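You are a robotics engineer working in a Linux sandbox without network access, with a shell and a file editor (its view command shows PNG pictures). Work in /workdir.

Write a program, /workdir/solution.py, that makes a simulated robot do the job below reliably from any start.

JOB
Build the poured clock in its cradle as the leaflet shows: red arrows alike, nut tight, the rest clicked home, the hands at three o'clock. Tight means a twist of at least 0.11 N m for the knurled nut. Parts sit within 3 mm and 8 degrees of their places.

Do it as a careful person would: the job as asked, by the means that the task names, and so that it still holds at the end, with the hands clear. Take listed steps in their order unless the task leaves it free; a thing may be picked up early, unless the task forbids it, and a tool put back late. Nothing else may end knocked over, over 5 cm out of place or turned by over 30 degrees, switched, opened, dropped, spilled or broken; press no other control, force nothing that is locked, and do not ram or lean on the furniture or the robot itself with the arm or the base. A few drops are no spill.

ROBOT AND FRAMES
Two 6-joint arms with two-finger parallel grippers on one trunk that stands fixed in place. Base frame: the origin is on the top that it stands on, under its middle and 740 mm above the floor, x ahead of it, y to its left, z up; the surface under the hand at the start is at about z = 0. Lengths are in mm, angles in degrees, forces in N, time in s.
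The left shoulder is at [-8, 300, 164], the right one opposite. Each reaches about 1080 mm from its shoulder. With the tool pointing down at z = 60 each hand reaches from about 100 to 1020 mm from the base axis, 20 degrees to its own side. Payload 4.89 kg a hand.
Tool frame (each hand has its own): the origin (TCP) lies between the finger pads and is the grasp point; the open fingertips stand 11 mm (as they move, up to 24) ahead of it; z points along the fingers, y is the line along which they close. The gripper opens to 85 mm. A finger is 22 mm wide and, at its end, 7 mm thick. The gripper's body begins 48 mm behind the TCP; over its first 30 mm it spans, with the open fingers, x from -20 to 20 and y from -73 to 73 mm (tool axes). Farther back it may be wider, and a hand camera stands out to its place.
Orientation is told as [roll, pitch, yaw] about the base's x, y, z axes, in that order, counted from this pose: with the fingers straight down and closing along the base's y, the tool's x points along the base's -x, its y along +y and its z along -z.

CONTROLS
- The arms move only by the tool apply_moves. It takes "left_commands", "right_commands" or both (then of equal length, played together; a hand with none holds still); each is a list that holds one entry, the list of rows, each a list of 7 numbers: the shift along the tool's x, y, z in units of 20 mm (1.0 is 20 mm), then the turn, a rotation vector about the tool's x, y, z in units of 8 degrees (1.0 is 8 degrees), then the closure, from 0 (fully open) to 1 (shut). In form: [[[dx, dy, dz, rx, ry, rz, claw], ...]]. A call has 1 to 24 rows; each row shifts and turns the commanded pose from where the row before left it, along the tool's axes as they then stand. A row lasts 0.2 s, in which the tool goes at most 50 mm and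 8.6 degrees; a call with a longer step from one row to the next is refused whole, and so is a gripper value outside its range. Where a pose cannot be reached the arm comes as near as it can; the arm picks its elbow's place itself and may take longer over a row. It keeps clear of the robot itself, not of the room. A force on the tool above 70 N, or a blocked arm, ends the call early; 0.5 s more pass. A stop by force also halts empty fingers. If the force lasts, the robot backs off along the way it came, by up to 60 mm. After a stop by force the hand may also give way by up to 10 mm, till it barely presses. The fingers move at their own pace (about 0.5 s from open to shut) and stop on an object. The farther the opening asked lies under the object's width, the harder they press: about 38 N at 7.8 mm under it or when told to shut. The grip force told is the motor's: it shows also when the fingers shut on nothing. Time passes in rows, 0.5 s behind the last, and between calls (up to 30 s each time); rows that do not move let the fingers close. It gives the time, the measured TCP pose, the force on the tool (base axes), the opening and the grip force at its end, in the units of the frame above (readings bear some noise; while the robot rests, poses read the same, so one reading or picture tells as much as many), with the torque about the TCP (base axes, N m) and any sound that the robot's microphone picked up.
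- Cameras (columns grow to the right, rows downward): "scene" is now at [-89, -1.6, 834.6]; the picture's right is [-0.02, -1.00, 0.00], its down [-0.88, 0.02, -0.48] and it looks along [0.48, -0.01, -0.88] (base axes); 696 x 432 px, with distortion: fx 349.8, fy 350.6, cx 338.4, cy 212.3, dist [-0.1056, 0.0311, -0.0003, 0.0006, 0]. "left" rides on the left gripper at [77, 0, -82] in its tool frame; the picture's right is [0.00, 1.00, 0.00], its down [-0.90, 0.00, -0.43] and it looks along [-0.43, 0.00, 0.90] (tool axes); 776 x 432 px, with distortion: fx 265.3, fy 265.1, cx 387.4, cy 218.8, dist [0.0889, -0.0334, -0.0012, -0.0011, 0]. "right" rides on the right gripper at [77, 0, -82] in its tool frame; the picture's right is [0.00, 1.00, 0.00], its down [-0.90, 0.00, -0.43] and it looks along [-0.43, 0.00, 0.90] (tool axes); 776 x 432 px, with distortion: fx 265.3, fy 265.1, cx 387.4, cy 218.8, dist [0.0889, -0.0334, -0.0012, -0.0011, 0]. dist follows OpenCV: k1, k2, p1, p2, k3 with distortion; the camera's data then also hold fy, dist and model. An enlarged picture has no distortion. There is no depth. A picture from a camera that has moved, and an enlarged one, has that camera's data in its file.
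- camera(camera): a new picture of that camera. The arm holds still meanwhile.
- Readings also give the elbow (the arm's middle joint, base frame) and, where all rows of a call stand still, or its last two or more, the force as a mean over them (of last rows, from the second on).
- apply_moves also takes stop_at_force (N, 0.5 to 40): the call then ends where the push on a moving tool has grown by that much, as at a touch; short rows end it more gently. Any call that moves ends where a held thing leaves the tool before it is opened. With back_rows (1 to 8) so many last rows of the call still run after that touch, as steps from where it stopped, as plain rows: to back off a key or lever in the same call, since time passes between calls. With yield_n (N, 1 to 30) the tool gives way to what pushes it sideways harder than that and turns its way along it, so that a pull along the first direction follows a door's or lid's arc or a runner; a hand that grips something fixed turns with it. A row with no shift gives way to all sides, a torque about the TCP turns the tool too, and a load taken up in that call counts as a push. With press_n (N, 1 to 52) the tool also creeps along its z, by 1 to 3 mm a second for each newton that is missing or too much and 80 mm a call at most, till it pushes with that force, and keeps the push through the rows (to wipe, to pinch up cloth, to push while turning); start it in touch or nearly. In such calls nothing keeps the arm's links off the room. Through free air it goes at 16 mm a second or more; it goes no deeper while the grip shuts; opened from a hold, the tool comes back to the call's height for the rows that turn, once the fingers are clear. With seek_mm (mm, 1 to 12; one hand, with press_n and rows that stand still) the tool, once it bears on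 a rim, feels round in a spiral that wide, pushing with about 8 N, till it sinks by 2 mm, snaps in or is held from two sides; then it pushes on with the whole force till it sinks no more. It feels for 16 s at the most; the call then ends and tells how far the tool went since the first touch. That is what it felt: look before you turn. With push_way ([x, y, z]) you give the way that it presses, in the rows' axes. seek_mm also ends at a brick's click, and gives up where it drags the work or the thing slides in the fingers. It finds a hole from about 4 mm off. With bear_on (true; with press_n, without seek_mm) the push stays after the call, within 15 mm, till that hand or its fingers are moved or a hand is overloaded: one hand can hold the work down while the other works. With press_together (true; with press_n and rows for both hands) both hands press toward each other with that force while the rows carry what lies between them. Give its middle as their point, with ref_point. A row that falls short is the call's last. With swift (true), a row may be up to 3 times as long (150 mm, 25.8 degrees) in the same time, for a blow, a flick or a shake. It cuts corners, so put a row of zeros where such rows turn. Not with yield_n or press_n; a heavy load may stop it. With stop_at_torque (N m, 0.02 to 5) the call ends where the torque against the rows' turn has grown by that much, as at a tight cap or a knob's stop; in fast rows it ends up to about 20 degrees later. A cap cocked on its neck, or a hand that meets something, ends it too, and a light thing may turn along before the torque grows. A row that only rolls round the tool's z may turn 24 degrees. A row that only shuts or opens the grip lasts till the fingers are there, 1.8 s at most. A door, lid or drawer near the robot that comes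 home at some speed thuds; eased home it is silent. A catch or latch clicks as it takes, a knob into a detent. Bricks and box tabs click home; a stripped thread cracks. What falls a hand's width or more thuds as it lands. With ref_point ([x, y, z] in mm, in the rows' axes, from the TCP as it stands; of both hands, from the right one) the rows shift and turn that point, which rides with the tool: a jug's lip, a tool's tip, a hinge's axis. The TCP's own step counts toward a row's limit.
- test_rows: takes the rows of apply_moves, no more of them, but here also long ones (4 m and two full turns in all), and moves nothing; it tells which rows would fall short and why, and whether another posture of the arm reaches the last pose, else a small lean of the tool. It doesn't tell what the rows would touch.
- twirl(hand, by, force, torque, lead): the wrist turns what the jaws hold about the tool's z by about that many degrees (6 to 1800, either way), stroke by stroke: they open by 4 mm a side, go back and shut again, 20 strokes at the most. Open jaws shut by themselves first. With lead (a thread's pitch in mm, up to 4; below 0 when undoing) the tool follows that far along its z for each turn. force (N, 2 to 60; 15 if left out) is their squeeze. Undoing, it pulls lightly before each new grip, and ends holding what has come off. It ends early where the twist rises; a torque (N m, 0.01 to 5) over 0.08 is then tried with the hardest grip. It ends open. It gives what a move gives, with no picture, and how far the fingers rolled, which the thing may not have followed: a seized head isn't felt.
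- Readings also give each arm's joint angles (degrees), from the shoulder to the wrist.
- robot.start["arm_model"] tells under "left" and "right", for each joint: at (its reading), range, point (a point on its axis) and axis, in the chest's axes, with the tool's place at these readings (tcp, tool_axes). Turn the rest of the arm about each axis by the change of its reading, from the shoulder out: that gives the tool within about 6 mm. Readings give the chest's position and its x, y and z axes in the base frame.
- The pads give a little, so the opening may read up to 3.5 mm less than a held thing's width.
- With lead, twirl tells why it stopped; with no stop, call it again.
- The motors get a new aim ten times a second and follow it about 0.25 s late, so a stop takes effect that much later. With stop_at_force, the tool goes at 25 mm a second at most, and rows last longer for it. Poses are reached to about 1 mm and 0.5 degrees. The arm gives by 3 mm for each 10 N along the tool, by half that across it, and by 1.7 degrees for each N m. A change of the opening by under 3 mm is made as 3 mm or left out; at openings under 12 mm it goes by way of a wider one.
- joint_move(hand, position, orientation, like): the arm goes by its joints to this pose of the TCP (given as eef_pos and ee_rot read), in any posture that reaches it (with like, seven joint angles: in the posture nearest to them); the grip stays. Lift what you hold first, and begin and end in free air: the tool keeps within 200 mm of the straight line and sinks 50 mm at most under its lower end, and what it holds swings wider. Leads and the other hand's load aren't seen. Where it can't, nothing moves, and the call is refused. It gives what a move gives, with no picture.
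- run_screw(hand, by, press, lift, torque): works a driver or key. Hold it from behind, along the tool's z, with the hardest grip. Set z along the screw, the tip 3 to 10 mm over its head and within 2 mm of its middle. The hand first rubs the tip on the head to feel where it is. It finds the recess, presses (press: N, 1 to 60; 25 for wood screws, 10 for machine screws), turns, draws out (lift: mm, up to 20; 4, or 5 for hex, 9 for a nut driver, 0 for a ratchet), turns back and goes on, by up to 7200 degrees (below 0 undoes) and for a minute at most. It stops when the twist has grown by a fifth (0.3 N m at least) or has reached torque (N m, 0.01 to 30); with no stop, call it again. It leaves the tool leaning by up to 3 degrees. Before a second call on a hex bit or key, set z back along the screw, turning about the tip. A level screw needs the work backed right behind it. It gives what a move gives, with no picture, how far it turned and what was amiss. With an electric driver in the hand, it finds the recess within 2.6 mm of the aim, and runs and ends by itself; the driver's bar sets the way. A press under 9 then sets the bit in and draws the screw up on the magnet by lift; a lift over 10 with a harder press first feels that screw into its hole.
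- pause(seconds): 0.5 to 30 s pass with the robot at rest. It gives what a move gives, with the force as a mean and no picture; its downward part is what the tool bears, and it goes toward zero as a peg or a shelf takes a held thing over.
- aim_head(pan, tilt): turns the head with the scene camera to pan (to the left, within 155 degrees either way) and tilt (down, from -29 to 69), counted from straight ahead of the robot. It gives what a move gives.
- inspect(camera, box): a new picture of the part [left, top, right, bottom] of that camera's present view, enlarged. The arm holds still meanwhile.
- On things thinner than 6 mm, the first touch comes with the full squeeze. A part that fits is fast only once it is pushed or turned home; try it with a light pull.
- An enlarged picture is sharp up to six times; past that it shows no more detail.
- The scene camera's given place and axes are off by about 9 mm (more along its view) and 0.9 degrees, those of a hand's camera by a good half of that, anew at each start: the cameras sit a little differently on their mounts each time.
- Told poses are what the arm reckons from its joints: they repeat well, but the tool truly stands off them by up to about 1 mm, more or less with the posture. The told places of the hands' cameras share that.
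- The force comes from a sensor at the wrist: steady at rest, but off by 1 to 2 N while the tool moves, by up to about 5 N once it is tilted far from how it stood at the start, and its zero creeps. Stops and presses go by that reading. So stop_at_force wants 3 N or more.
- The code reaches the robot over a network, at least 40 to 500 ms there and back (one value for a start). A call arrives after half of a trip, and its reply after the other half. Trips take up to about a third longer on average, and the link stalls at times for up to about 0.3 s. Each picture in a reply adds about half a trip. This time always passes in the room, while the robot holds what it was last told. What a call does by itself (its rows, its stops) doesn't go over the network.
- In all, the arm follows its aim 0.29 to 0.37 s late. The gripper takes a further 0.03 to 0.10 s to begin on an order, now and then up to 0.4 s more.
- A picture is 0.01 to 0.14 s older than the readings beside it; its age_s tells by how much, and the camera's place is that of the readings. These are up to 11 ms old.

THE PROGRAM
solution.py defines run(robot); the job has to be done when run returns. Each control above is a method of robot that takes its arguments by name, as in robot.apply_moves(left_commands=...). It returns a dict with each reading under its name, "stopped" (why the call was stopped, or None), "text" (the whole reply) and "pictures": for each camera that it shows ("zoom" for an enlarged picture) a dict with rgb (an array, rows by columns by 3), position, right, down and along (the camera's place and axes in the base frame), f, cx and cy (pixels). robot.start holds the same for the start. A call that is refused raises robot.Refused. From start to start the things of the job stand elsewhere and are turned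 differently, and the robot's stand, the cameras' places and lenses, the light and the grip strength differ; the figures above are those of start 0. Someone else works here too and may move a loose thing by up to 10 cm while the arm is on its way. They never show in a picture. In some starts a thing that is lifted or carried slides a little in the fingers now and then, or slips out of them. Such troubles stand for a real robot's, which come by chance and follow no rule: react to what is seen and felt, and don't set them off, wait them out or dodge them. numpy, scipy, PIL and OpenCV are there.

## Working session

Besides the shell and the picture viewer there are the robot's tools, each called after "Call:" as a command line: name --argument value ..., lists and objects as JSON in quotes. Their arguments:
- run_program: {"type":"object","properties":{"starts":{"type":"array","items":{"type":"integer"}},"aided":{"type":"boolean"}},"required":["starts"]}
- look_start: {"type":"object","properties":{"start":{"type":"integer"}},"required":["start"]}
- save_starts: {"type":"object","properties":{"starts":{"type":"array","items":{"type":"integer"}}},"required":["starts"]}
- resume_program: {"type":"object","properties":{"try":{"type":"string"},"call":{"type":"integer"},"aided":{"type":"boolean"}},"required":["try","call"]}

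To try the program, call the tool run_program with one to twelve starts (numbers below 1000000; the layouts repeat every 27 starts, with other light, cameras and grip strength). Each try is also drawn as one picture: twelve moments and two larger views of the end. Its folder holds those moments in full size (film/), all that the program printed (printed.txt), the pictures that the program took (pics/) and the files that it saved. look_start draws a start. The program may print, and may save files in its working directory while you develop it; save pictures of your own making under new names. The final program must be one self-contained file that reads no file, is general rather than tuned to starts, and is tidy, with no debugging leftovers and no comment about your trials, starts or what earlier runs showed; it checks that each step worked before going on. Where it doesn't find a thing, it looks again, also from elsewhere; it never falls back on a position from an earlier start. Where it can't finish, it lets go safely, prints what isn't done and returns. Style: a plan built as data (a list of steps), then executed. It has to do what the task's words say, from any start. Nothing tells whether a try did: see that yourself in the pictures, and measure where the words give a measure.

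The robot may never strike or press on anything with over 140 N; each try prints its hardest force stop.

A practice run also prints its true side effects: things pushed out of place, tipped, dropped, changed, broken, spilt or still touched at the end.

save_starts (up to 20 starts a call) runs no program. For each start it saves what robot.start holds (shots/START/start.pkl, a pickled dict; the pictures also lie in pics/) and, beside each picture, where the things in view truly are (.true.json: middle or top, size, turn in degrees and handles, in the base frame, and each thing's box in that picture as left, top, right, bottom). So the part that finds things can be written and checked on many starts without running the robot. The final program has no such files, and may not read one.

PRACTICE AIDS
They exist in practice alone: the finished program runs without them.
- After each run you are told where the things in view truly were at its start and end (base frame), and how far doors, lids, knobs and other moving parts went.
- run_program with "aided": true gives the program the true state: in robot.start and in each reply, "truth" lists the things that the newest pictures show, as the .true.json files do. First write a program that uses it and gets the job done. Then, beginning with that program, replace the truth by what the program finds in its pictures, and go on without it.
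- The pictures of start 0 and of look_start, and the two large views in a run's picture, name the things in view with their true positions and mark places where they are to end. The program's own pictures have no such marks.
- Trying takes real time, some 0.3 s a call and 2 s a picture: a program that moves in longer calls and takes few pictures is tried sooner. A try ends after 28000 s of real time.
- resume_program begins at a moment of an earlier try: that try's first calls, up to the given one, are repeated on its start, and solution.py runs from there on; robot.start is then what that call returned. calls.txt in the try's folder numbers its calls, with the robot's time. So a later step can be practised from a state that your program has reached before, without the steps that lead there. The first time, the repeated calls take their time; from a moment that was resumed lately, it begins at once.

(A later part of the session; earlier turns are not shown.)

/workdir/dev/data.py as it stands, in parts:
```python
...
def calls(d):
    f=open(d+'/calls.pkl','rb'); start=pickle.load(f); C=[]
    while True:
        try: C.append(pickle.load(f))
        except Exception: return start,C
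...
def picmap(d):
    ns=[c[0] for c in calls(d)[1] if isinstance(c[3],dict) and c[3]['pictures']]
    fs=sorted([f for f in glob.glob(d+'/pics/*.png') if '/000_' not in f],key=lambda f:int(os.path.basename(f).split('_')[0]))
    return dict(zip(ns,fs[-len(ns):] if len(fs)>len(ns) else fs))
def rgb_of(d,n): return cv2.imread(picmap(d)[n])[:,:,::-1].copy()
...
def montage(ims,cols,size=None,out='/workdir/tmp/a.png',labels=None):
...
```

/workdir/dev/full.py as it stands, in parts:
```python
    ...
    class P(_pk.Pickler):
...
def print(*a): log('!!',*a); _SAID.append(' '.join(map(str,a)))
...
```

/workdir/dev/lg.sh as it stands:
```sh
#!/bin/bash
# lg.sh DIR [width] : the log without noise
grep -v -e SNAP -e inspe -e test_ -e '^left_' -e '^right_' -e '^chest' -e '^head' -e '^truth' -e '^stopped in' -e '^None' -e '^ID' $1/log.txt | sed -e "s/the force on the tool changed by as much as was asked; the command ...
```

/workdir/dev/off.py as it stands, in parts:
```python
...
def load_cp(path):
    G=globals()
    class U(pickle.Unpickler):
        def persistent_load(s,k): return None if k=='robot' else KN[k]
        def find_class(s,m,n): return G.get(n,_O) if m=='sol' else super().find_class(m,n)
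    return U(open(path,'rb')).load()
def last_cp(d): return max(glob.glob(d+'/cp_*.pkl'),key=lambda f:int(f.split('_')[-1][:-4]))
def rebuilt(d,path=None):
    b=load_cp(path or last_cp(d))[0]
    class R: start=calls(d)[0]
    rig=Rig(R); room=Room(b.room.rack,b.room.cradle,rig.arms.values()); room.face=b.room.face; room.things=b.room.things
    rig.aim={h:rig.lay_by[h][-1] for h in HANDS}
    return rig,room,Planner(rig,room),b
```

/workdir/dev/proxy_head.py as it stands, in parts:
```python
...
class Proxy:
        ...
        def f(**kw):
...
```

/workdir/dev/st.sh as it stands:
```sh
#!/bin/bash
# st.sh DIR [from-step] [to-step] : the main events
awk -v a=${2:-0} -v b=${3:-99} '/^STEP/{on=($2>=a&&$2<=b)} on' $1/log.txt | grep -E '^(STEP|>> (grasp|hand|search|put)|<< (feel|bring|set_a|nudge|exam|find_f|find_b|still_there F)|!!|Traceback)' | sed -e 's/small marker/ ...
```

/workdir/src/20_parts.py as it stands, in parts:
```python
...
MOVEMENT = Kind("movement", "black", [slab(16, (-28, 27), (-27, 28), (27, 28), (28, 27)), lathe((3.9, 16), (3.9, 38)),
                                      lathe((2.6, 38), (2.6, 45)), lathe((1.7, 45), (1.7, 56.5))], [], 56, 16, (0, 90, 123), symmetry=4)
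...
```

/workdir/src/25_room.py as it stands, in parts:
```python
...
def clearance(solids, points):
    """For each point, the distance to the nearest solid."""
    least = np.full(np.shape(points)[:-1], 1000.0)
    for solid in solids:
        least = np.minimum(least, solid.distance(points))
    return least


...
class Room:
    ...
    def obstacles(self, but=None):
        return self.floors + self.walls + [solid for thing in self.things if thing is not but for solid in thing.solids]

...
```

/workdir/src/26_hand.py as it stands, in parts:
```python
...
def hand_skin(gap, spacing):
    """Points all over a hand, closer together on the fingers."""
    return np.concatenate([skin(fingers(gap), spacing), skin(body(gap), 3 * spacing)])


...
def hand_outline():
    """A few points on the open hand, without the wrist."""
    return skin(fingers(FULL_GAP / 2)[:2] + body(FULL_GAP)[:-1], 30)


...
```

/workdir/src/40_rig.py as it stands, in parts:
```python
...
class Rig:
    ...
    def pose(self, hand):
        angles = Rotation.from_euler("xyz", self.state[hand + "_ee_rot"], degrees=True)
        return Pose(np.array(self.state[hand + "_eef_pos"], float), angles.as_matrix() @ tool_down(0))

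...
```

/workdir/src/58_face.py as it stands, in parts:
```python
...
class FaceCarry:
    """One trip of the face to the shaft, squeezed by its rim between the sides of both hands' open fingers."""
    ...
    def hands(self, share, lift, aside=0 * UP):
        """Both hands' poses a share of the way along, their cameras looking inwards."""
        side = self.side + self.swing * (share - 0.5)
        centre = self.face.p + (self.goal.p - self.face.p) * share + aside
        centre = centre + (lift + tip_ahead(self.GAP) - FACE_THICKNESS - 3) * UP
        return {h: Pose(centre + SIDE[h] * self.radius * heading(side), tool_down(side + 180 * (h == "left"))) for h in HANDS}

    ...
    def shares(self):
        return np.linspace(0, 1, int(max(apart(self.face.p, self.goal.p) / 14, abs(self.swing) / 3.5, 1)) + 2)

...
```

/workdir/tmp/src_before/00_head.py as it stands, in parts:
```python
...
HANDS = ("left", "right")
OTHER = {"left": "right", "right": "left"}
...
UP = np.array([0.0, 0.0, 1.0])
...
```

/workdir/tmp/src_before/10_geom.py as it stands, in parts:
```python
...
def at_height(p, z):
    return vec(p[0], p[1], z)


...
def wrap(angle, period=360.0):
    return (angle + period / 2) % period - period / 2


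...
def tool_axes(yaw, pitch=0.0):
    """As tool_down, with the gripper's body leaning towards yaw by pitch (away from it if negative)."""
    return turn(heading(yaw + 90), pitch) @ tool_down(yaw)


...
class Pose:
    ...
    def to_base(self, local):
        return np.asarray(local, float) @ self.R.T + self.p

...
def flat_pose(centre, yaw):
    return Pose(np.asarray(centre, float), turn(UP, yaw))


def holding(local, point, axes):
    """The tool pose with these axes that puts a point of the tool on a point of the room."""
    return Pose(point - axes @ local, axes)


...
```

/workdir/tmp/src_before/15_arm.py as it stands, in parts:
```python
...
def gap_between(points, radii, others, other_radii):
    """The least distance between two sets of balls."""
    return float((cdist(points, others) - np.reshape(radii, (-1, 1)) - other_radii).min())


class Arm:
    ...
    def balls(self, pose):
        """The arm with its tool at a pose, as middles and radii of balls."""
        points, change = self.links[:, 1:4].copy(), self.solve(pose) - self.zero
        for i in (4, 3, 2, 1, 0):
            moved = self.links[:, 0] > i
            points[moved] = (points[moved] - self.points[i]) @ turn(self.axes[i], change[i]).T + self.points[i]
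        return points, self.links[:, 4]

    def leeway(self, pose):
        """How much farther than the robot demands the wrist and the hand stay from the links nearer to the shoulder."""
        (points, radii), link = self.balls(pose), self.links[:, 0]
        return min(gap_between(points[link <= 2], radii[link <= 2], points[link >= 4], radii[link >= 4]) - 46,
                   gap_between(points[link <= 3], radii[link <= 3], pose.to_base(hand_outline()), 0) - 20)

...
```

View /workdir/tmp/a.png

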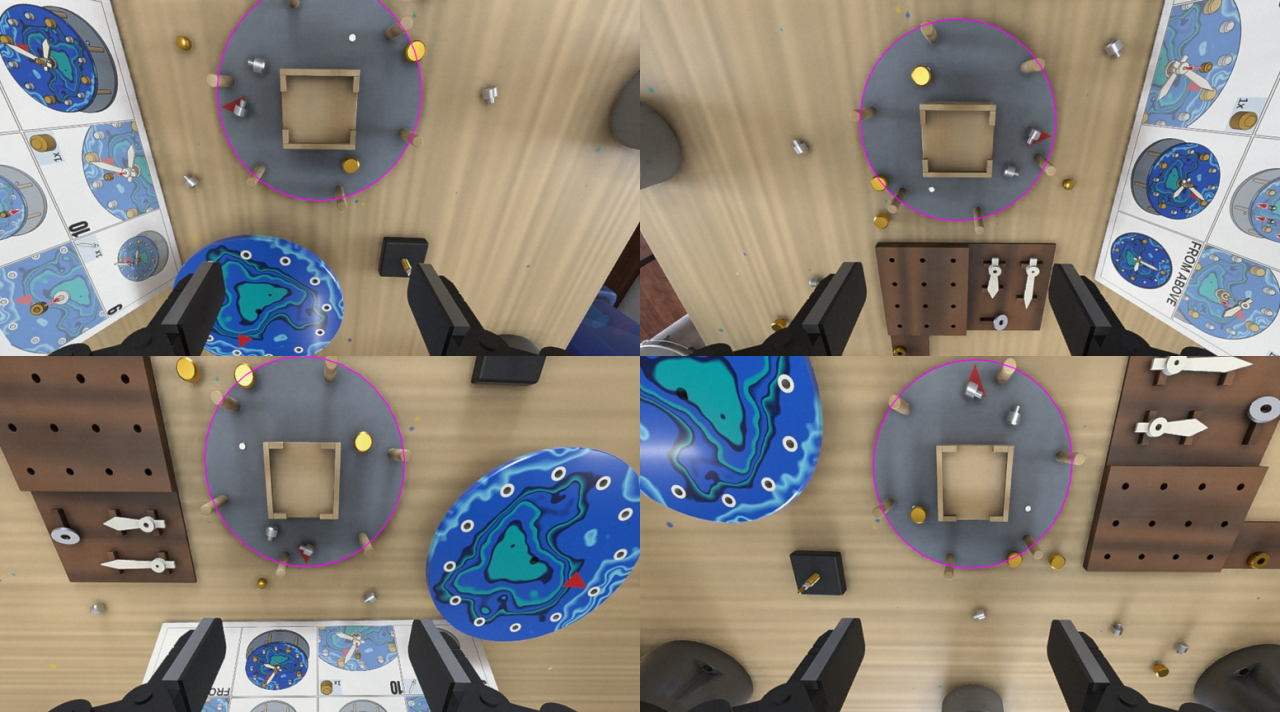

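```bash
cd /workdir; dev/st.sh runs/032_start65 2 | head -30; echo; dev/lg.sh runs/032_start70 200 | awk '/^STEP 3/{on=1} on' | head -40; cat src/58_face.py
```

```text
STEP 2 220 lay the movement in the nest real378 cpu89
ex movement [179.8 346.6 27.5] t0 b65 fit0.63 9s
<< set_aside False 1s
<< nudge True 37s
ex movement [205.3 374.4 27.2] t2 b54 fit0.72 13s
<< set_aside False 2s
<< nudge True 28s
ex movement [207.5 366.3 27.2] t2 b51 fit0.72 13s
<< set_aside False 2s
<< nudge False 3s
>> search movement
ex movement [207.2 366.2 27.2] t2 b51 fit0.74 22s
<< set_aside False 3s
<< nudge False 3s
>> search movement
ex movement [207.4 366.1 27.3] t2 b51 fit0.71 21s
<< set_aside False 2s
<< nudge False 3s
>> search movement
ex movement [207.5 366.4 27.2] t2 b51 fit0.71 21s
<< set_aside False 2s
<< nudge False 3s
>> search movement
ex movement [207.4 366.1 27.3] t2 b51 fit0.70 20s
<< set_aside False 2s
<< nudge False 3s
>> search movement
ex movement [207.7 366.1 27.2] t2 b51 fit0.72 20s
<< set_aside False 2s
<< nudge False 3s

STEP 3 275 lay the face on it, red arrows alike real466 cpu117
>> find_face 
277  L9 p[462.2 399.3 238.0] r[-0.2 -0.1 -0.1] F[0.2 0.5 -0.1] g24.4/0 
<< find_face [416.6 398.7 69.1] 56.5 2s
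280  L24 p[-89.8 836.2 547.2] r[-0.2 -0.2 -0.1] F[0.6 0.1 0.5] g24.4/0 
281  L1 p[-125.0 821.6 547.4] r[-0.1 -0.2 0.0] F[0.7 0.0 -0.3] g24.4/0 
283  L24 p[465.4 571.6 322.8] r[0.0 -0.3 -38.5] F[0.3 0.5 -0.1] g60.3/0 
284  L13 p[478.5 494.9 144.6] r[0.3 0.0 -122.4] F[0.2 0.1 0.3] g60.3/0 
286  R24 p[437.3 -410.7 348.4] r[-0.4 0.2 12.6] F[0.6 -0.7 0.1] g60.0/0 
287  R20 p[355.7 299.1 142.4] r[-0.1 0.2 57.8] F[0.2 0.5 0.1] g60.0/0 
291  L2 p[478.2 494.5 100.0] r[0.3 0.0 -122.4] F[0.0 0.5 0.3] g60.3/0 R2 p[355.5 298.6 97.6] r[-0.1 0.2 57.7] F[0.5 0.3 0.4] g60.0/0 
292 {'saf': 6} L7 p[478.5 494.5 74.9] r[0.3 0.0 -122.4] F[0.1 -0.1 0.7] g60.3/0 R7 p[355.2 298.6 73.0] r[-0.1 0.2 57.7] F[0.2 -0.3 0.5] g60.0/0 
293  L7 p[475.6 488.8 74.9] r[0.3 0.0 -122.4] F[0.5 0.5 -0.3] g60.3/0 R7 p[359.1 304.5 73.1] r[-0.1 0.2 57.7] F[0.0 -0.4 0.1] g60.0/0 
294  L4 p[474.2 487.8 74.8] r[0.3 0.0 -122.4] F[0.7 0.3 -0.1] g60.3/0 R4 p[359.6 305.5 72.8] r[-0.1 0.2 57.7] F[-0.3 -0.5 0.1] g60.0/0 
295  L4 p[473.1 486.8 75.0] r[0.3 0.1 -122.5] F[2.5 3.1 -0.3] g60.0/0 R4 p[360.2 306.6 72.9] r[0.0 0.3 58.0] F[-2.3 -4.0 1.0] g60.3/0 
296  L3 p[473.4 486.4 75.4] r[0.3 0.3 -122.6] F[4.4 6.2 -0.4] g60.0/0 R3 p[359.8 307.2 72.7] r[0.0 0.4 58.2] F[-3.7 -6.7 1.1] g60.3/0 
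297  L3 p[473.4 486.1 76.1] r[0.4 0.5 -122.6] F[6.8 9.6 -0.2] g60.0/0 R3 p[359.8 307.2 72.3] r[0.0 0.5 58.3] F[-5.7 -8.7 1.4] g60.3/0 
298  L3 p[473.6 486.3 76.0] r[0.4 0.5 -122.6] F[7.7 11.1 -0.5] g60.0/0 R3 p[360.1 307.4 72.4] r[0.0 0.7 58.3] F[-7.6 -11.6 0.7] g60.3/0 
299  L3 p[473.4 486.4 76.3] r[0.4 0.7 -122.6] F[9.8 14.3 -0.5] g60.0/0 R3 p[360.0 307.7 72.3] r[0.0 0.8 58.3] F[-9.1 -15.0 0.9] g60.3/1 
300  L9 p[472.9 486.5 125.5] r[0.4 0.8 -122.6] F[9.6 14.4 -1.2] g60.3/0 R9 p[359.6 308.0 120.6] r[0.0 0.8 58.2] F[-9.4 -14.6 -1.2] g60.3/1 
301  L18 p[471.3 260.4 126.6] r[0.1 0.7 -167.9] F[15.8 0.0 -1.1] g60.9/2 R18 p[263.5 214.6 121.1] r[-0.4 0.8 10.4] F[-14.8 0.9 -1.1] g60.9/1 left hand out of reach, approached as far as the arm can: r
302  L2 p[472.3 253.4 127.7] r[0.3 0.8 -170.7] F[31.4 0.4 -0.7] g60.9/2 R2 p[264.1 218.1 126.2] r[-0.1 0.3 10.0] F[-30.7 -0.1 -1.3] g60.9/2 
303  L15 p[472.6 490.4 126.6] r[-0.1 0.6 -121.0] F[19.5 16.7 -0.2] g62.1/4 R15 p[364.0 308.8 126.9] r[-0.3 0.3 58.4] F[-19.6 -17.6 -1.1] g61.5/4 
304 {'saf': 6} L14 p[473.0 490.4 74.2] r[-0.1 0.8 -120.7] F[19.0 17.1 2.3] g61.5/4 R14 p[364.3 308.8 74.7] r[-0.3 0.4 58.4] F[-19.2 -16.9 0.2] g61.5/4 
305  L7 p[475.5 498.5 70.7] r[-0.2 -0.5 -122.4] F[0.2 -0.4 0.4] g60.0/0 R7 p[363.1 299.3 76.3] r[-0.5 -0.8 56.7] F[0.3 0.1 -0.2] g60.3/0 
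306  L3 p[476.1 498.6 150.9] r[-0.2 -0.4 -122.4] F[-0.1 0.0 -0.1] g60.0/0 R3 p[361.7 299.4 156.5] r[-0.5 -0.7 56.7] F[0.2 -0.2 -0.5] g60.3/0 
!! lay the face on it, red arrows alike: the face did not arrive over the shaft
308  L24 p[247.3 823.5 522.6] r[-0.5 0.1 -0.5] F[0.4 0.0 0.2] g60.0/0 
309  L10 p[-124.3 824.6 549.9] r[-0.3 0.2 0.0] F[0.7 -0.1 -0.2] g60.0/0 
311  R24 p[425.3 -644.8 417.5] r[0.6 -0.9 -0.9] F[0.5 0.0 -0.3] g60.3/0 
>> find_face 
313  R20 p[-126.0 -815.2 552.2] r[-0.5 0.1 -0.4] F[0.6 -0.7 0.1] g60.3/0 
315  L24 p[460.0 460.3 283.7] r[-0.1 0.3 0.0] F[-0.1 0.5 0.4] g60.0/0 
316  L4 p[459.8 401.7 236.1] r[-0.2 0.3 0.0] F[0.3 0.1 -0.2] g60.0/0 
<< find_face [420.2 398.0 69.2] 59.3 9s
319  L24 p[-89.0 839.1 550.0] r[-0.3 0.1 0.0] F[0.7 -0.2 0.6] g60.0/0 
320  L1 p[-124.5 824.3 550.3] r[-0.3 0.2 0.0] F[0.7 -0.3 0.1] g60.0/0 
322  L24 p[464.7 575.1 320.3] r[-0.3 0.1 -38.0] F[0.0 0.4 0.1] g60.0/0 
323  L13 p[476.6 498.7 142.6] r[-0.4 -0.5 -120.9] F[0.5 0.1 0.1] g60.0/0 
325  R24 p[438.3 -409.1 347.9] r[-0.5 0.2 12.5] F[0.6 -0.1 -0.3] g60.3/0 
# ---------------------------------------------------------------- carrying the face

class FaceCarry:
    """One trip of the face to the shaft, squeezed by its rim between the sides of both hands' open fingers."""

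    GAP, LIFT, SQUEEZE = 60.0, 50.0, 14.0
    RADIUS = np.sqrt(FACE_RADIUS ** 2 - (GAP / 2) ** 2) + PAD / 2

    def __init__(self, rig, planner, face, goal):
        self.rig, self.planner, self.face, self.goal = rig, planner, face, goal
        self.swing = float(np.clip(wrap(goal.yaw - face.yaw), -90, 90))
        self.side, self.radius, self.zero = 90.0, self.RADIUS + 8, None

    def hands(self, share, lift, aside=0 * UP):
        """Both hands' poses a share of the way along, their cameras looking inwards."""
        side = self.side + self.swing * (share - 0.5)
        centre = self.face.p + (self.goal.p - self.face.p) * share + aside
        centre = centre + (lift + tip_ahead(self.GAP) - FACE_THICKNESS - 3) * UP
        return {h: Pose(centre + SIDE[h] * self.radius * heading(side), tool_down(side + 180 * (h == "left"))) for h in HANDS}

    def paths(self, shares):
        poses = [self.hands(share, self.LIFT) for share in shares]
        return {h: [pose[h] for pose in poses] for h in HANDS}

    @property
    def shares(self):
        return np.linspace(0, 1, int(max(apart(self.face.p, self.goal.p) / 14, abs(self.swing) / 3.5, 1)) + 2)

    def approach(self):
        """Brings the hands to opposite sides of the face, from where both can make the whole trip."""
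        rig = self.rig
        for self.side in sorted(range(30, 151, 10), key=lambda side: abs(side - 90)):
            ends = [self.hands(0, 0), self.hands(1, 0)]
            if not all(self.planner.allows(h, end[h], self.GAP, rise=70) for end, h in product(ends, HANDS)):
                continue
            with suppress(Trouble):
                for hand in HANDS:
                    rig.park(hand)
                for hand in HANDS:
                    rig.set_gap(hand, self.GAP)
                    rig.travel(hand, self.hands(0, 70)[hand], rest=2)
                way = self.paths(self.shares)
                if rig.can_follow({h: [ends[0][h], *way[h], ends[1][h]] for h in HANDS}):
                    return
        raise Trouble("the hands cannot reach round the face")

    def squeeze(self, share):
        """The smaller of the forces with which the hands press on the rim."""
        inward = heading(self.side + self.swing * (share - 0.5))
        return min(SIDE[h] * (self.rig.force(h) - self.zero[h]) @ inward for h in HANDS)

    def take(self):
        rig = self.rig
        seen, rings = face_from_rings([rig.look(hand, self.face.p, 1.2) for hand in HANDS], self.face)
        if rings < 6 or apart(seen.p, self.face.p) > 3:
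            raise Trouble("the face is no longer where it was")
        rig.move_both(self.hands(0, 25), 25)
        if rig.move_both(self.hands(0, 0), 5, rest=2, stop_at_force=6):
            raise Trouble("the fingers met something beside the face")
        self.zero = {h: rig.force(h) for h in HANDS}
        for self.radius in self.RADIUS + vec(1, -1, -3, -4, -5, -6, -7, -8, -9):
            rig.move_both(self.hands(0, 0), 1.5, rest=2)
            if self.squeeze(0) > self.SQUEEZE:
                return
        raise Trouble("the hands get no hold on the face")

    def lower(self, share, aside=0 * UP):
        """Lets the face down till it bears on something, where the hands give way by themselves."""
        self.rig.move_both(self.hands(share, -3, aside), 4, stop_at_force=6)

    def threads(self, aside):
        """Lets the face down over the tip of the shaft without easing the squeeze; tells whether the tip found the hole."""
        borne = []
        for lift in (self.LIFT - 4, 41, 37, 33):
            self.rig.move_both(self.hands(1, lift, aside), 2, rest=2)
            borne.append(sum(self.rig.force(h)[2] for h in HANDS))
            if borne[-1] - borne[0] > 7:
                self.rig.move_both(self.hands(1, self.LIFT - 4, aside), 4)
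                return False
        return True

    def carry(self):
        rig = self.rig
        rig.move_both(self.hands(0, self.LIFT), 8, rest=2)
        if self.squeeze(0) < self.SQUEEZE / 2:
            raise Trouble("the face did not come along")
        stopped = rig.play(self.paths(self.shares[1:]), rest=2)
        if stopped or self.squeeze(1) < self.SQUEEZE / 3:
            raise Trouble("the face did not arrive over the shaft")
        for aside in [0 * UP, *circle(3, 6)]:
            if self.threads(aside):
                return self.lower(1, aside)
        raise Trouble("the face does not go over the shaft")

    def take_back(self):
        """Returns the face from wherever it has got to on its way."""
        middle = (self.rig.aim["left"].p + self.rig.aim["right"].p) / 2
        share = min(self.shares, key=lambda share: apart(self.face.p + (self.goal.p - self.face.p) * share, middle))
        self.rig.move_both(self.hands(share, self.LIFT), 8)
        self.rig.play(self.paths(self.shares[self.shares <= share][::-1]))
        self.lower(0)

    def let_go(self):
        rig = self.rig
        rig.play({h: [Pose(rig.aim[h].to_base(vec(out, 0, 0)), rig.aim[h].R) for out in (1, 2, 3, 5, 8, 12, 16)] for h in HANDS})
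        rig.move_both({h: rig.aim[h].shifted(80 * UP) for h in HANDS}, 30)

    def run(self):
        self.approach()
        try:
            self.take()
            try:
                self.carry()
            except Trouble:
                self.take_back()
                raise
        finally:
            self.let_go()
```

```bash
cd /workdir; grep -a -E '^(29[0-9]|30[1-2]) ' runs/032_start70/log.txt | grep -a -E 'test|^301' | cut -c1-600; dev/lg.sh runs/032_start70 260 | awk '/^STEP 3/{on=1} on' | sed -n 52,66p; cat > tmp/a.py <<'EOF'
from data import *
d='/workdir/runs/032_start70'
for c in calls(d)[1]:
    if c[0] in (300,301,302): print(c[0],c[3]['left_joint angles'],c[3]['right_joint angles'],c[3]['stopped'])
    if c[0]==301: print(c[3]['text'][:100], [l for l in c[3]['text'].split('\n') if 'reach' in l])
EOF
dev/py ../tmp/a.py
```

```text
301 apply t=466.2  L18 p[471.3 260.4 126.6] r[0.1 0.7 -167.9] F[15.8 0.0 -1.1] g60.9/2 R18 p[263.5 214.6 121.1] r[-0.4 0.8 10.4] F[-14.8 0.9 -1.1] g60.9/1 left hand out of reach, approached as far as the arm can: row 14 (row 14: the arm would meet the other arm; short by 11.0 mm and 2.0 degrees)
340  L13 p[482.1 358.4 126.4] r[0.1 0.3 -148.7] F[2.5 0.4 -0.4] g60.0/0 R13 p[299.4 250.5 125.5] r[0.0 0.7 29.7] F[-1.4 -0.3 -1.3] g62.9/0 row 5: the held thing left the tool; the commanded pose is now the measured one
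341  L7 p[495.7 366.3 127.6] r[0.1 0.1 -149.2] F[0.2 -0.2 -0.2] g60.0/0 R7 p[285.8 242.7 126.4] r[0.0 0.7 29.7] F[0.5 -0.1 -0.2] g60.0/0 
342  L3 p[495.4 366.3 207.0] r[0.1 0.2 -149.2] F[0.1 0.1 -0.1] g60.0/0 R3 p[285.4 242.8 206.6] r[0.0 0.6 29.7] F[0.6 0.3 -0.5] g60.0/0 
!! lay the face on it, red arrows alike: a part slipped out of the fingers
344  L24 p[347.5 758.0 479.4] r[-0.3 0.2 -0.5] F[0.6 -0.1 0.1] g60.0/0 
345  L13 p[-121.3 822.8 550.4] r[-0.3 0.0 -0.5] F[0.2 -0.6 0.4] g60.0/0 
347  R24 p[420.5 -672.8 435.3] r[0.1 -0.3 0.0] F[0.3 0.0 -0.4] g60.0/0 
348  R16 p[-125.9 -819.6 547.8] r[0.0 -0.2 0.1] F[0.8 -0.5 -0.4] g60.0/0 
>> find_face 
350  L24 p[465.3 457.4 286.1] r[-0.2 0.2 -0.5] F[-0.1 0.5 0.3] g60.0/0 
351  L4 p[466.1 398.0 238.6] r[-0.1 0.2 -0.5] F[0.6 0.1 -0.0] g60.0/0 
354  L5 p[436.8 296.6 239.2] r[-0.1 0.2 -0.5] F[0.1 -0.4 0.0] g60.0/0 
357  L10 p[443.0 360.4 239.0] r[-0.3 0.1 -60.5] F[0.4 -0.2 0.1] g60.0/0 
360  L5 p[413.3 257.5 239.1] r[-0.3 0.1 -60.5] F[0.1 -0.4 0.1] g60.0/0 
363  L10 p[431.5 471.6 238.9] r[-0.3 0.0 -0.3] F[0.3 -0.1 0.4] g60.0/0 
300 [-27.8, -4.1, 0.0, 128.6, 125.3, 90.0, -150.4] [57.8, 45.0, 0.0, 59.9, 104.0, 90.0, -0.4] None
301 [3.6, -0.8, 0.0, 125.2, 125.1, 90.1, -164.3] [60.5, 28.6, 0.0, 87.4, 115.3, 89.6, 50.1] None
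time_s: 466.2
left_eef_pos: [471.3, 260.4, 126.6]
left_ee_rot: [0.1, 0.7, -167.9]
left_force: [15.8, ['left hand out of reach, approached as far as the arm can: row 14 (row 14: the arm would meet the other arm; short by 11.0 mm and 2.0 degrees)']
302 [4.4, -0.5, 0.0, 124.7, 125.1, 89.9, -166.3] [60.7, 28.6, 0.0, 86.9, 115.2, 89.9, 50.7] None
```

```bash
cd /workdir; grep -a -E '^(28[7-9]|32[6-9]|33[0-9]) ' runs/032_start70/log.txt | sed 's/ apply t=[0-9.]*//' | cut -c1-230; cat src/10_geom.py; cat dev/off.py
```

```text
287  R20 p[355.7 299.1 142.4] r[-0.1 0.2 57.8] F[0.2 0.5 0.1] g60.0/0 
288 test_ t=  every row is in reach
289 inspe t= {'camera': 'left'} 
326  R20 p[365.2 299.1 143.4] r[0.1 0.5 58.7] F[0.6 0.0 0.4] g60.3/0 
327 test_ t=  every row is in reach
328 inspe t= {'camera': 'left'} 
329 inspe t= {'camera': 'right'} 
330  L2 p[476.0 497.9 97.5] r[-0.4 -0.5 -120.9] F[0.0 -0.5 0.6] g60.0/0 R2 p[365.6 298.9 98.1] r[0.1 0.5 58.7] F[0.1 -0.3 0.4] g60.3/0 
331 {'stop_at_force': 6} L7 p[476.5 498.3 73.4] r[-0.4 -0.5 -120.9] F[0.1 -0.1 0.2] g60.0/0 R7 p[365.4 299.2 73.8] r[0.0 0.5 58.7] F[0.3 -0.2 0.4] g60.3/0 
332  L7 p[473.4 492.4 73.3] r[-0.3 -0.5 -120.8] F[1.0 0.7 0.4] g60.3/0 R7 p[368.6 304.8 73.3] r[0.1 0.5 58.8] F[-1.0 -1.1 0.2] g60.3/1 
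333  L4 p[473.6 491.8 73.4] r[-0.3 -0.2 -120.5] F[5.0 4.1 -0.9] g60.3/0 R4 p[368.5 305.5 73.3] r[0.1 0.6 59.1] F[-4.3 -5.1 0.6] g60.3/1 
334  L4 p[473.1 491.5 73.6] r[-0.2 0.0 -120.2] F[8.8 7.7 -0.3] g60.9/2 R4 p[368.4 306.0 73.1] r[0.2 0.8 59.5] F[-8.3 -8.9 1.5] g60.9/2 
335  L3 p[473.4 491.5 73.8] r[-0.2 0.1 -120.1] F[10.3 8.8 -0.1] g60.9/2 R3 p[368.2 306.9 72.8] r[0.2 0.9 59.6] F[-9.7 -10.6 1.9] g60.9/2 
336  L3 p[473.5 491.2 74.3] r[-0.1 0.2 -119.9] F[12.8 11.1 -0.6] g60.9/2 R3 p[368.0 307.3 72.7] r[0.2 1.0 59.8] F[-12.0 -11.9 0.5] g61.2/2 
337  L9 p[473.4 490.7 123.8] r[-0.2 0.2 -119.8] F[13.1 11.2 -1.0] g60.9/2 R9 p[367.9 307.2 121.1] r[0.2 0.9 59.9] F[-12.3 -11.3 -1.2] g61.2/2 
338  L19 p[476.2 294.2 124.7] r[0.2 0.6 -162.1] F[18.7 1.2 -1.0] g61.2/3 R19 p[273.5 228.9 121.9] r[-0.2 1.0 15.6] F[-17.4 0.1 -1.3] g60.9/2 left hand out of reach, approached as far as the arm can: row 13 (row 13: the arm would m
339  L2 p[478.4 298.2 126.8] r[0.0 0.5 -161.7] F[32.3 4.3 -0.4] g60.9/2 R2 p[277.0 233.3 126.0] r[0.0 0.3 17.2] F[-31.4 -4.1 -0.2] g61.5/14 
# ---------------------------------------------------------------- geometry

def vec(*values):
    return np.array(values, float)


def norm(v):
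    return float(np.linalg.norm(v))


def unit(v):
    return np.asarray(v, float) / np.linalg.norm(v)


def at_height(p, z):
    return vec(p[0], p[1], z)


def apart(a, b):
    """Distance as seen from above."""
    return float(np.hypot(a[0] - b[0], a[1] - b[1]))


def heading(angle):
    return vec(np.cos(np.radians(angle)), np.sin(np.radians(angle)), 0.0)


def bearing(v):
    return float(np.degrees(np.arctan2(v[1], v[0])))


def wrap(angle, period=360.0):
    return (angle + period / 2) % period - period / 2


def turn(axis, angle):
    return Rotation.from_rotvec(unit(axis) * np.radians(angle)).as_matrix()


def turn_between(a, b):
    """The rotation vector (degrees, in the axes of a) that takes frame a to frame b."""
    return Rotation.from_matrix(a.T @ b).as_rotvec(degrees=True)


def angle_about(axis, a, b):
    a, b = a - axis * (a @ axis), b - axis * (b @ axis)
    return float(np.degrees(np.arctan2(np.cross(a, b) @ axis, a @ b)))


def lean_of(axis):
    """Angle between a direction and straight up."""
    return float(np.degrees(np.arccos(np.clip(axis[2], -1, 1))))


def tool_down(yaw):
    """Tool axes with the fingers straight down and the hand camera looking towards yaw."""
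    return turn(UP, yaw) @ np.diag([-1.0, 1.0, -1.0])


def tool_axes(yaw, pitch=0.0):
    """As tool_down, with the gripper's body leaning towards yaw by pitch (away from it if negative)."""
    return turn(heading(yaw + 90), pitch) @ tool_down(yaw)


def lean_and_yaw(axes):
    """Splits tool axes into a rotation vector that leans the tool and the yaw before leaning."""
    back = -axes[:, 2]
    lean = unit(np.cross(UP, back) + 1e-9 * heading(0)) * lean_of(back)
    return lean, bearing(-Rotation.from_rotvec(-lean, degrees=True).apply(axes[:, 0]))


@dataclass
class Pose:
    p: np.ndarray
    R: np.ndarray

    def to_base(self, local):
        return np.asarray(local, float) @ self.R.T + self.p

    def to_local(self, points):
        return (np.asarray(points, float) - self.p) @ self.R

    def shifted(self, shift):
        return Pose(self.p + shift, self.R)

    def turned(self, rotation, about):
        return Pose(about + rotation @ (self.p - about), rotation @ self.R)

    @property
    def yaw(self):
        return bearing(self.R[:, 0])


def flat_pose(centre, yaw):
    return Pose(np.asarray(centre, float), turn(UP, yaw))


def holding(local, point, axes):
    """The tool pose with these axes that puts a point of the tool on a point of the room."""
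    return Pose(point - axes @ local, axes)


def between(start, end, share):
    change = Rotation.from_rotvec(turn_between(start.R, end.R) * share, degrees=True)
    return Pose(start.p + (end.p - start.p) * share, start.R @ change.as_matrix())


def nearest_on(path, pose):
    """The pose on a path's last stretches that lies nearest to a pose."""
    poses = [between(a, b, share) for a, b in zip(path[-4:], path[-4:][1:]) for share in np.linspace(0, 1, 41)]
    return min(poses, key=lambda on: norm(on.p - pose.p) + norm(turn_between(on.R, pose.R)))


# offline planner harness
from data import *
import time
KN={k.name:k for k in SMALL_KINDS+POINTERS+[MOVEMENT]}
class _O:
    def __setstate__(s,d): s.__dict__.update(d)
def load_cp(path):
    G=globals()
    class U(pickle.Unpickler):
        def persistent_load(s,k): return None if k=='robot' else KN[k]
        def find_class(s,m,n): return G.get(n,_O) if m=='sol' else super().find_class(m,n)
    return U(open(path,'rb')).load()
def last_cp(d): return max(glob.glob(d+'/cp_*.pkl'),key=lambda f:int(f.split('_')[-1][:-4]))
def rebuilt(d,path=None):
    b=load_cp(path or last_cp(d))[0]
    class R: start=calls(d)[0]
    rig=Rig(R); room=Room(b.room.rack,b.room.cradle,rig.arms.values()); room.face=b.room.face; room.things=b.room.things
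    rig.aim={h:rig.lay_by[h][-1] for h in HANDS}
    return rig,room,Planner(rig,room),b
```

```bash
cd /workdir; cat > tmp/a.py <<'EOF'
from off import *
def gap(rig,P):
    W={}
    for h in HANDS:
        p,r=rig.arms[h].balls(P[h]); o=P[h].to_base(hand_outline()); W[h]=(np.r_[p,o],np.r_[r,np.zeros(len(o))],np.r_[rig.arms[h].links[:,0],np.full(len(o),7)])
    D=cdist(W['left'][0],W['right'][0])-W['left'][1][:,None]-W['right'][1]; i,j=np.unravel_index(D.argmin(),D.shape)
    E=D[W['left'][2]<7][:,W['right'][2]<7]
    return f"{D.min():.0f}({W['left'][2][i]:.0f},{W['right'][2][j]:.0f})/{E.min():.0f}"
d='/workdir/runs/032_start70'
rig,room,pl,b=rebuilt(d)
fc=FaceCarry(rig,pl,room.face,flat_pose(at_height(room.cradle.p,69),2)); fc.side=30
for fc.radius in (fc.RADIUS+8,fc.RADIUS-7): print([gap(rig,fc.hands(s,50)) for s in fc.shares[1:]])
for c in calls(d)[1]:
    if c[0] in (301,302,338,339): rig.state=c[3]; print(c[0],gap(rig,{h:rig.pose(h) for h in HANDS}))
for d in sorted(glob.glob('/workdir/runs/029_start*')+glob.glob('/workdir/runs/032_start6[689]')):
    try: rig,room,pl,b=rebuilt(d)
    except Exception as e: continue
    L=[]
    for c in calls(d)[1]:
        if c[1]=='apply_moves' and len(c[2])==2 and 'right_commands' in c[2] and 'left_commands' in c[2] and isinstance(c[3],dict) and len(c[2]['left_commands'][0])>2:
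            rig.state=c[3]; L.append(gap(rig,{h:rig.pose(h) for h in HANDS}))
    print(d[-11:],sorted(set(L),key=lambda s:int(s.split('/')[1]))[:3])
EOF
dev/py ../tmp/a.py
```

```text
['61(5,5)/61', '59(5,5)/59', '57(5,5)/57', '56(5,5)/56', '54(5,5)/54', '53(5,5)/53', '52(5,5)/52', '51(5,5)/51', '49(5,5)/49', '48(5,5)/48', '48(5,5)/48', '47(5,5)/47', '46(5,5)/46', '45(5,5)/45', '44(5,5)/44', '43(5,5)/43']
['35(5,5)/35', '33(5,5)/33', '31(5,5)/31', '29(5,5)/29', '27(5,5)/27', '26(5,5)/26', '24(5,5)/24', '23(5,5)/23', '22(5,5)/22', '21(5,5)/21', '19(5,5)/19', '18(5,5)/18', '17(5,5)/17', '16(5,5)/16', '15(5,5)/15', '14(5,5)/14']
301 25(5,5)/25
302 24(5,5)/24
338 26(5,5)/26
339 27(5,5)/27
029_start55 ['91(7,7)/119', '92(7,7)/124', '93(7,7)/125']
029_start56 []
029_start57 ['92(7,7)/118', '93(7,7)/119', '94(7,7)/121']
029_start58 ['90(7,7)/110', '91(7,7)/111', '91(7,7)/112']
029_start59 ['91(7,7)/123', '92(7,7)/125', '93(7,7)/127']
029_start60 ['93(7,7)/124', '94(7,7)/126', '94(7,7)/127']
029_start62 []
029_start63 ['91(7,7)/109', '92(7,7)/110', '92(7,7)/111']
029_start67 ['93(7,7)/101', '93(7,7)/102', '95(7,7)/103']
029_start72 ['91(7,7)/105', '92(7,7)/105', '92(7,7)/106']
029_start75 ['92(5,5)/92', '70(2,7)/108', '66(2,7)/109']
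032_start66 ['90(7,7)/115', '92(7,7)/124', '92(7,7)/125']
032_start68 ['70(2,7)/92', '75(2,7)/93', '74(2,7)/93']
032_start69 ['27(2,7)/68', '26(2,7)/68', '28(2,7)/69']
```

```bash
cd /workdir; cat > tmp/a.py <<'EOF'
from off import *
d='/workdir/runs/032_start65'
b=load_cp(last_cp(d))[0]; rig,room,pl=b.rig,b.room,b.handler.planner
rig.aim={h:rig.lay_by[h][-1] for h in HANDS}
t=[t for t in room.things if t.kind is MOVEMENT][0]; print(t.middle,t.pose.yaw)
ob=room.obstacles(t)
for h in HANDS:
  arm=rig.arms[h]
  for yaw in t.pose.yaw+np.arange(0,360,90):
    L=[]
    for pitch in (0,12,-12,24,-24,36,-36,48,58):
        pose=holding(14*UP,at_height(t.middle,9),tool_axes(yaw,pitch))
        if arm.room(pose)<3: L.append(f'{pitch}:X'); continue
        p,r=arm.balls(pose); outer=arm.links[:,0]>2
        whole=np.r_[p,pose.to_base(hand_outline())],np.r_[r,np.zeros(len(hand_outline()))]
        o=OTHER[h]
        L.append(f'{pitch}:{arm.leeway(pose):.0f}/{(clearance(ob,p[outer])-r[outer]).min():.0f}/{gap_between(*whole,*rig.arms[o].balls(rig.lay_by[o][-1])):.0f}/{clearance(room.walls,pose.to_base(hand_skin(65,4))).min():.0f}')
    print(h,int(wrap(yaw)),' '.join(L))
EOF
dev/py ../tmp/a.py; cat dev/layouts.py | head -30
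```

```text
[180.37 346.17  27.99] 66.10247547215988
left 66 0:X 12:X -12:X 24:X -24:X 36:X -36:X 48:-74/24/565/-9 58:-55/38/665/-8
left 156 0:X 12:X -12:X 24:X -24:1/47/563/-2 36:X -36:45/29/562/-4 48:X 58:X
left -113 0:X 12:X -12:X 24:X -24:X 36:X -36:X 48:X 58:-18/45/453/9
left -23 0:X 12:X -12:X 24:-16/47/563/7 -24:X 36:8/29/562/-3 -36:X 48:37/4/562/-4 58:53/-17/563/-4
right 66 0:75/-31/-3/-10 12:77/-51/-2/-10 -12:74/-14/-1/-9 24:78/-56/-4/-10 -24:72/-7/3/-6 36:X -36:70/-14/9/-1 48:X 58:X
right 156 0:76/-31/16/5 12:56/-41/-9/-22 -12:91/-18/40/5 24:31/-52/-41/-52 -24:106/-4/61/-2 36:8/-76/-77/-73 -36:120/11/78/-4 48:-12/-97/-79/-75 58:-28/-97/-79/-75
right -113 0:X 12:X -12:X 24:X -24:X 36:X -36:X 48:X 58:X
right -23 0:76/-31/-20/-37 12:91/-18/0/-17 -12:61/-41/-44/-63 24:106/-4/23/7 -24:48/-52/-51/-73 36:120/11/43/-3 -36:36/-76/-77/-73 48:134/4/67/-4 58:145/-17/77/-4
# approximate rooms of all layouts from the saved truth
import json
TK={'small hour marker':SMALL,'large hour marker':LARGE,'knurled nut':NUT,'dial washer':WASHER,'centre cap':CAP,'clock movement':MOVEMENT}
def layout(s):
    T={}
    for f in glob.glob(f'/workdir/shots/{s}/pics/*.true.json'):
        j=json.load(open(f)); j=j if isinstance(j,list) else j.get('things',j)
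        for t in j: T[(t['name'],tuple(t['centre']))]=t
    return list(T.values())
```

```bash
cd /workdir; W=110 dev/st.sh runs/032_start68 11 | grep -v -e '^<< bring' | tail -62; 
```

```text
STEP 14 639 click sm 3 of 8 home real1306 cpu122
ex sm [466.6 -176.1 10.3] t90 b-68 fit0.55 19s
>> grasp right sm [466.6 -176.1 10.3] t90 b-68 fit0.55 w6.0 gap15 skew0.0 lean0 held[13.0 0.0 19.0] at[461.2 -
>> hand_over right
<< feel_top 1.1 4s
STEP 15 693 click sm 4 of 8 home real1420 cpu124
ex sm [112.5 -64.9 6.3] t90 b-50 fit0.52 17s
>> grasp right sm [112.5 -64.9 6.3] t90 b-50 fit0.52 w6.0 gap15 skew0.0 lean0 held[13.0 -0.0 19.1] at[103.4 -5
>> hand_over right
!! the hands have no place to meet
>> put_down right
ex sm [484.9 162.2 6.4] t90 b-20 fit0.50 12s
ex sm [147.5 -310.2 6.5] t90 b48 fit0.55 18s
ex sm [180.4 109.8 6.4] t90 b178 fit0.53 18s
>> grasp left sm [180.4 109.8 6.4] t90 b178 fit0.53 w6.0 gap15 skew0.0 lean0 held[13.0 0.0 19.0] at[194.6 109.
>> hand_over left
<< feel_top 0.2 4s
STEP 16 787 click sm 5 of 8 home real1625 cpu140
ex sm [120.0 -50.8 6.4] t90 b-124 fit0.43 8s
>> grasp right sm [120.0 -50.8 6.4] t90 b-124 fit0.43 w6.0 gap15 skew0.0 lean0 held[13.0 0.0 19.0] at[127.9 -3
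>> hand_over right
!! the hands have no place to meet
>> put_down right
ex None 14s
ex sm [147.5 -310.3 6.4] t90 b47 fit0.55 7s
ex sm [484.9 162.3 6.5] t90 b-20 fit0.52 14s
>> grasp right sm [147.5 -310.3 6.4] t90 b47 fit0.55 w13.0 gap22 skew0.0 lean24 held[2.3 -0.0 21.9] at[151.3 -
>> put_down right
<< set_aside True 28s
ex sm [182.9 -190.5 6.2] t90 b121 fit0.54 7s
>> grasp left sm [182.9 -190.5 6.2] t90 b121 fit0.54 w6.0 gap15 skew0.0 lean0 held[13.0 -0.0 19.0] at[190.2 -2
>> hand_over left
STEP 17 893 click sm 6 of 8 home real1806 cpu161
ex sm [484.9 162.2 6.4] t90 b-20 fit0.52 17s
>> grasp left sm [484.9 162.2 6.4] t90 b-20 fit0.52 w14.7 gap24 skew2.2 lean0 held[3.9 1.0 19.1] at[487.5 161.
>> put_down left
<< set_aside True 20s
ex sm [238.3 230.5 6.3] t90 b-3 fit0.55 6s
>> grasp right sm [238.3 230.5 6.3] t90 b-3 fit0.55 w6.0 gap15 skew0.0 lean0 held[-13.0 0.0 19.0] at[224.0 231
>> hand_over right
<< feel_top 1.0 5s
STEP 18 966 click sm 7 of 8 home real1955 cpu167
>> search sm
ex sm [270.1 -180.7 20.2] t90 b94 fit0.57 8s
>> grasp right sm [270.1 -180.7 20.2] t90 b94 fit0.57 w6.0 gap15 skew0.0 lean0 held[13.0 0.0 19.0] at[271.0 -1
>> hand_over right
<< feel_top 1.0 4s
STEP 19 1025 click sm 8 of 8 home real2080 cpu176
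>> search sm
ex sm [120.2 -31.9 6.5] t90 b-124 fit0.50 9s
>> grasp right sm [120.2 -31.9 6.5] t90 b-124 fit0.50 w6.0 gap15 skew0.0 lean0 held[13.0 0.0 19.0] at[128.3 -2
!! a part slipped out of the fingers
>> search sm
ex sm [122.4 -27.4 6.3] t90 b-123 fit0.51 8s
ex sm [122.2 -27.4 6.5] t90 b-125 fit0.49 14s
>> grasp right sm [122.2 -27.4 6.5] t90 b-125 fit0.49 w6.0 gap15 skew0.0 lean0 held[13.0 0.0 19.0] at[130.3 -1
>> hand_over right
!! the hands have no place to meet
>> put_down right
ex None 13s
>> search sm
Traceback (most recent call last):
```

```bash
cd /workdir; dev/lg.sh runs/032_start68 190 | awk '/^STEP 15/{on=1} on' | sed -n 12,40p; grep -a test_ runs/032_start68/log.txt | awk '$1>705 && $1<740' | cut -c1-220 | head -12;  dev/lg.sh runs/032_start68 190 | awk '/^STEP 19/{on=1} on' | grep -A7 '>> grasp' | head -9
```

```text
>> still_there 
<< still_there True 1s
>> grasp right small marker [112.5 -64.9 6.3] t90 b-50 fit0.52 w6.0 gap15 skew0.0 lean0 held[13.0 -0.0 19.1] at[103.4 -54.0 25.4]
709 {'saf': 4.0} R10 p[104.4 -53.7 25.9] r[-0.3 0.1 129.7] F[0.3 -0.2 0.6] g16.0/0 
710  R1 p[104.4 -53.7 25.9] r[0.1 -0.3 129.7] F[0.2 -0.1 0.6] g6.0/31 
711  R4 p[104.1 -54.1 50.1] r[0.1 -0.3 129.7] F[0.2 -0.5 -0.1] g6.0/31 
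>> hand_over right
!! click small marker 4 of 8 home: the hands have no place to meet
>> put_down right
713  R16 p[128.6 -39.8 51.6] r[0.0 -0.1 59.9] F[0.2 -0.6 0.7] g6.0/30 
714 {'saf': 4.0} R6 p[128.4 -39.7 25.7] r[0.0 -0.1 60.0] F[0.4 -0.4 0.9] g6.0/31 row 6: TOUCH
715  R1 p[128.4 -39.7 25.7] r[0.0 -0.1 60.0] F[0.2 -0.2 1.0] g6.0/31 
716  R1 p[128.7 -39.9 26.9] r[0.0 -0.1 60.0] F[0.2 -0.1 0.6] g14.8/0 
717  R5 p[128.3 -40.0 71.3] r[0.0 -0.1 60.0] F[-0.0 -0.3 0.5] g14.8/0 
719  R24 p[340.6 -756.7 480.2] r[0.1 0.1 -0.3] F[0.5 0.0 0.9] g14.8/0 
720  R13 p[-128.5 -815.4 550.1] r[0.1 -0.1 -0.3] F[0.0 -0.1 0.6] g14.8/0 
>> examine small marker [486.7 162.5 6.1] t70 b-5 fit0.47
722  L24 p[484.7 434.6 297.1] r[0.1 0.1 -8.4] F[0.9 -1.0 0.1] g0.0/26 
723  L10 p[523.1 199.2 105.4] r[0.0 0.1 -19.9] F[1.1 -1.3 -0.8] g0.0/26 
725  L5 p[488.8 105.2 105.3] r[0.0 0.1 -19.9] F[0.3 -1.6 -0.1] g0.0/26 
<< examine small marker [484.9 162.2 6.4] t90 b-20 fit0.50 12s
>> examine small marker [148.0 -311.9 6.5] t90 b45 fit0.44
729  L24 p[208.6 830.6 543.6] r[0.0 0.2 -0.1] F[0.7 -1.5 -0.4] g0.0/27 
730  L9 p[-127.9 816.2 554.0] r[0.1 0.3 -0.1] F[0.6 -1.1 -0.5] g0.0/26 
732  R24 p[342.9 -463.1 305.0] r[-3.3 7.0 15.1] F[0.0 0.0 0.6] g14.8/0 
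733  R12 p[159.7 -234.7 91.5] r[-0.2 20.1 39.7] F[0.4 0.9 0.1] g14.8/0 
735  R5 p[223.4 -312.0 92.0] r[-0.1 20.1 39.7] F[0.7 -0.0 0.3] g14.8/0 
<< examine small marker [147.5 -310.2 6.5] t90 b48 fit0.55 18s
>> examine small marker [180.0 109.2 5.4] t91 b-180 fit0.00
712 test_ t=  every row is in reach
718 test_ t=  every row is in reach
721 test_ t=  every row is in reach
728 test_ t=  every row is in reach
731 test_ t=  every row is in reach
738 test_ t=  every row is in reach
>> grasp right small marker [120.2 -31.9 6.5] t90 b-124 fit0.50 w6.0 gap15 skew0.0 lean0 held[13.0 0.0 19.0] at[128.3 -20.1 25.5]
1225 {'saf': 4.0} R9 p[129.0 -19.9 25.5] r[0.1 -0.2 55.8] F[0.8 -0.1 0.8] g16.0/0 
1226  R1 p[129.0 -19.8 25.5] r[-0.2 0.3 55.8] F[0.7 -0.4 0.8] g6.0/31 
1227  R4 p[129.1 -19.7 49.9] r[-0.2 0.2 55.8] F[0.7 -0.6 0.6] g0.0/26 row 4: the held thing left the tool; the commanded pose is now the measured one
!! click small marker 8 of 8 home: a part slipped out of the fingers
1228  R1 p[129.1 -19.7 50.0] r[-0.2 0.3 55.8] F[0.8 -0.5 0.4] g14.8/0 
1229  R4 p[128.7 -20.1 84.7] r[-0.2 0.3 55.8] F[0.5 -0.5 0.5] g14.8/0 
1231  R24 p[371.5 -731.5 464.3] r[0.3 -0.1 0.1] F[0.9 0.0 0.4] g14.8/0 
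--
```

```bash
cd /workdir; for s in 66 68 69; do echo == $s; grep -a -E -B4 '^!!.*(point at|do not all)' runs/032_start$s/log.txt | grep -a -E 'inspe|find_b|^!!' | cut -c1-70 | tr '\n' ';'; echo; grep -a -E '^<< find_(blade|face_by)' runs/032_start$s/log.txt | tr '\n' ';'; echo; done; W=110 dev/st.sh runs/032_start69 | grep -B2 -A3 '^!! a part' | cut -c1-110
```

```text
== 66
724 inspe t= {'camera': 'left'} ;!! check that the red arrows are still alike: the large markers do not;1436 inspe t= {'camera': 'left'} ;!! check the red arrows once more: the large markers do not all show i;>> find_blade ;1488 inspe t= {'camera': 'left'} ;<< find_blade None 1s;!! click the hour hand on, pointing at three: the hour hand does not p;>> find_blade ;1495 inspe t= {'camera': 'left'} ;<< find_blade None 1s;!! click the hour hand on, pointing at three: the hour hand does not p;
<< find_face_by_markers [310.1 60.0 69.2] 0.9 8s;<< find_face_by_markers [310.4 60.9 69.2] 1.1 9s;<< find_blade None 1s;<< find_blade None 1s;<< find_blade None 1s;<< find_blade 5.5 1s;<< find_blade 8.25 1s;<< find_blade 1.25 1s;
== 68
515 inspe t= {'camera': 'left'} ;!! check that the red arrows are still alike: the large markers do not;
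<< find_face_by_markers [360.6 110.0 68.9] 0.3 7s;
== 69
>> find_blade ;1181 inspe t= {'camera': 'left'} ;<< find_blade None 1s;!! click the hour hand on, pointing at three: the hour hand does not p;>> find_blade ;1188 inspe t= {'camera': 'left'} ;<< find_blade None 1s;!! click the hour hand on, pointing at three: the hour hand does not p;
<< find_face_by_markers [309.9 60.1 69.2] -1.0 3s;<< find_face_by_markers [310.1 60.3 69.2] -1.5 5s;<< find_blade None 1s;<< find_blade None 1s;<< find_blade None 1s;<< find_blade -1.5 1s;<< find_blade 1.0 1s;<< find_blade 1.25 1s;
>> grasp right sm [502.8 -224.4 6.4] t90 b156 fit0.59 w6.0 gap15 skew0.0 lean0 held[13.0 0.0 19.0] at[515.8 -2
>> hand_over right
!! a part slipped out of the fingers
ex sm [206.2 -42.6 6.3] t90 b-0 fit0.56 12s
>> grasp right sm [206.2 -42.6 6.3] t90 b-0 fit0.56 w6.0 gap15 skew0.0 lean0 held[-13.0 0.0 19.0] at[192.0 -42
>> hand_over right
--
>> grasp left sm [146.8 -177.4 6.5] t72 b62 fit0.52 w13.0 gap22 skew0.0 lean0 held[-1.2 0.0 19.6] at[145.6 -17
>> put_down left
!! a part slipped out of the fingers
ex sm [189.0 120.4 6.4] t90 b24 fit0.52 10s
>> grasp left sm [189.0 120.4 6.4] t90 b24 fit0.52 w17.8 gap27 skew2.2 lean0 held[-1.2 -1.6 19.0] at[188.3 121
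>> put_down left
--
>> grasp left sm [147.7 121.7 6.7] t90 b83 fit0.50 w6.0 gap15 skew0.0 lean0 held[13.0 -0.0 19.0] at[145.8 107.
>> hand_over left
!! a part slipped out of the fingers
>> search sm
ex sm [229.8 122.4 15.5] t90 b3 fit0.61 10s
>> grasp right sm [229.8 122.4 15.5] t90 b3 fit0.61 w16.7 gap26 skew3.5 lean24 held[-4.3 -2.0 19.2] at[221.1 1
```

```bash
cd /workdir; cat > tmp/a.py <<'EOF'
from off import *
ims=[];lab=[]
for s,ns in ((66,(724,1436,1488,1495)),(68,(515,)),(69,(1181,1188))):
    d=f'/workdir/runs/032_start{s}'
    for n in ns: ims.append(rgb_of(d,n)); lab.append(f'{s} {n}')
    if s!=68: f=[p for p in picmap(d).items()][-1]; ims.append(rgb_of(d,f[0])); lab.append(f'{s} end')
montage(ims,3,(480,267),labels=lab)
EOF
dev/py ../tmp/a.py
```

```text
(no output)
```

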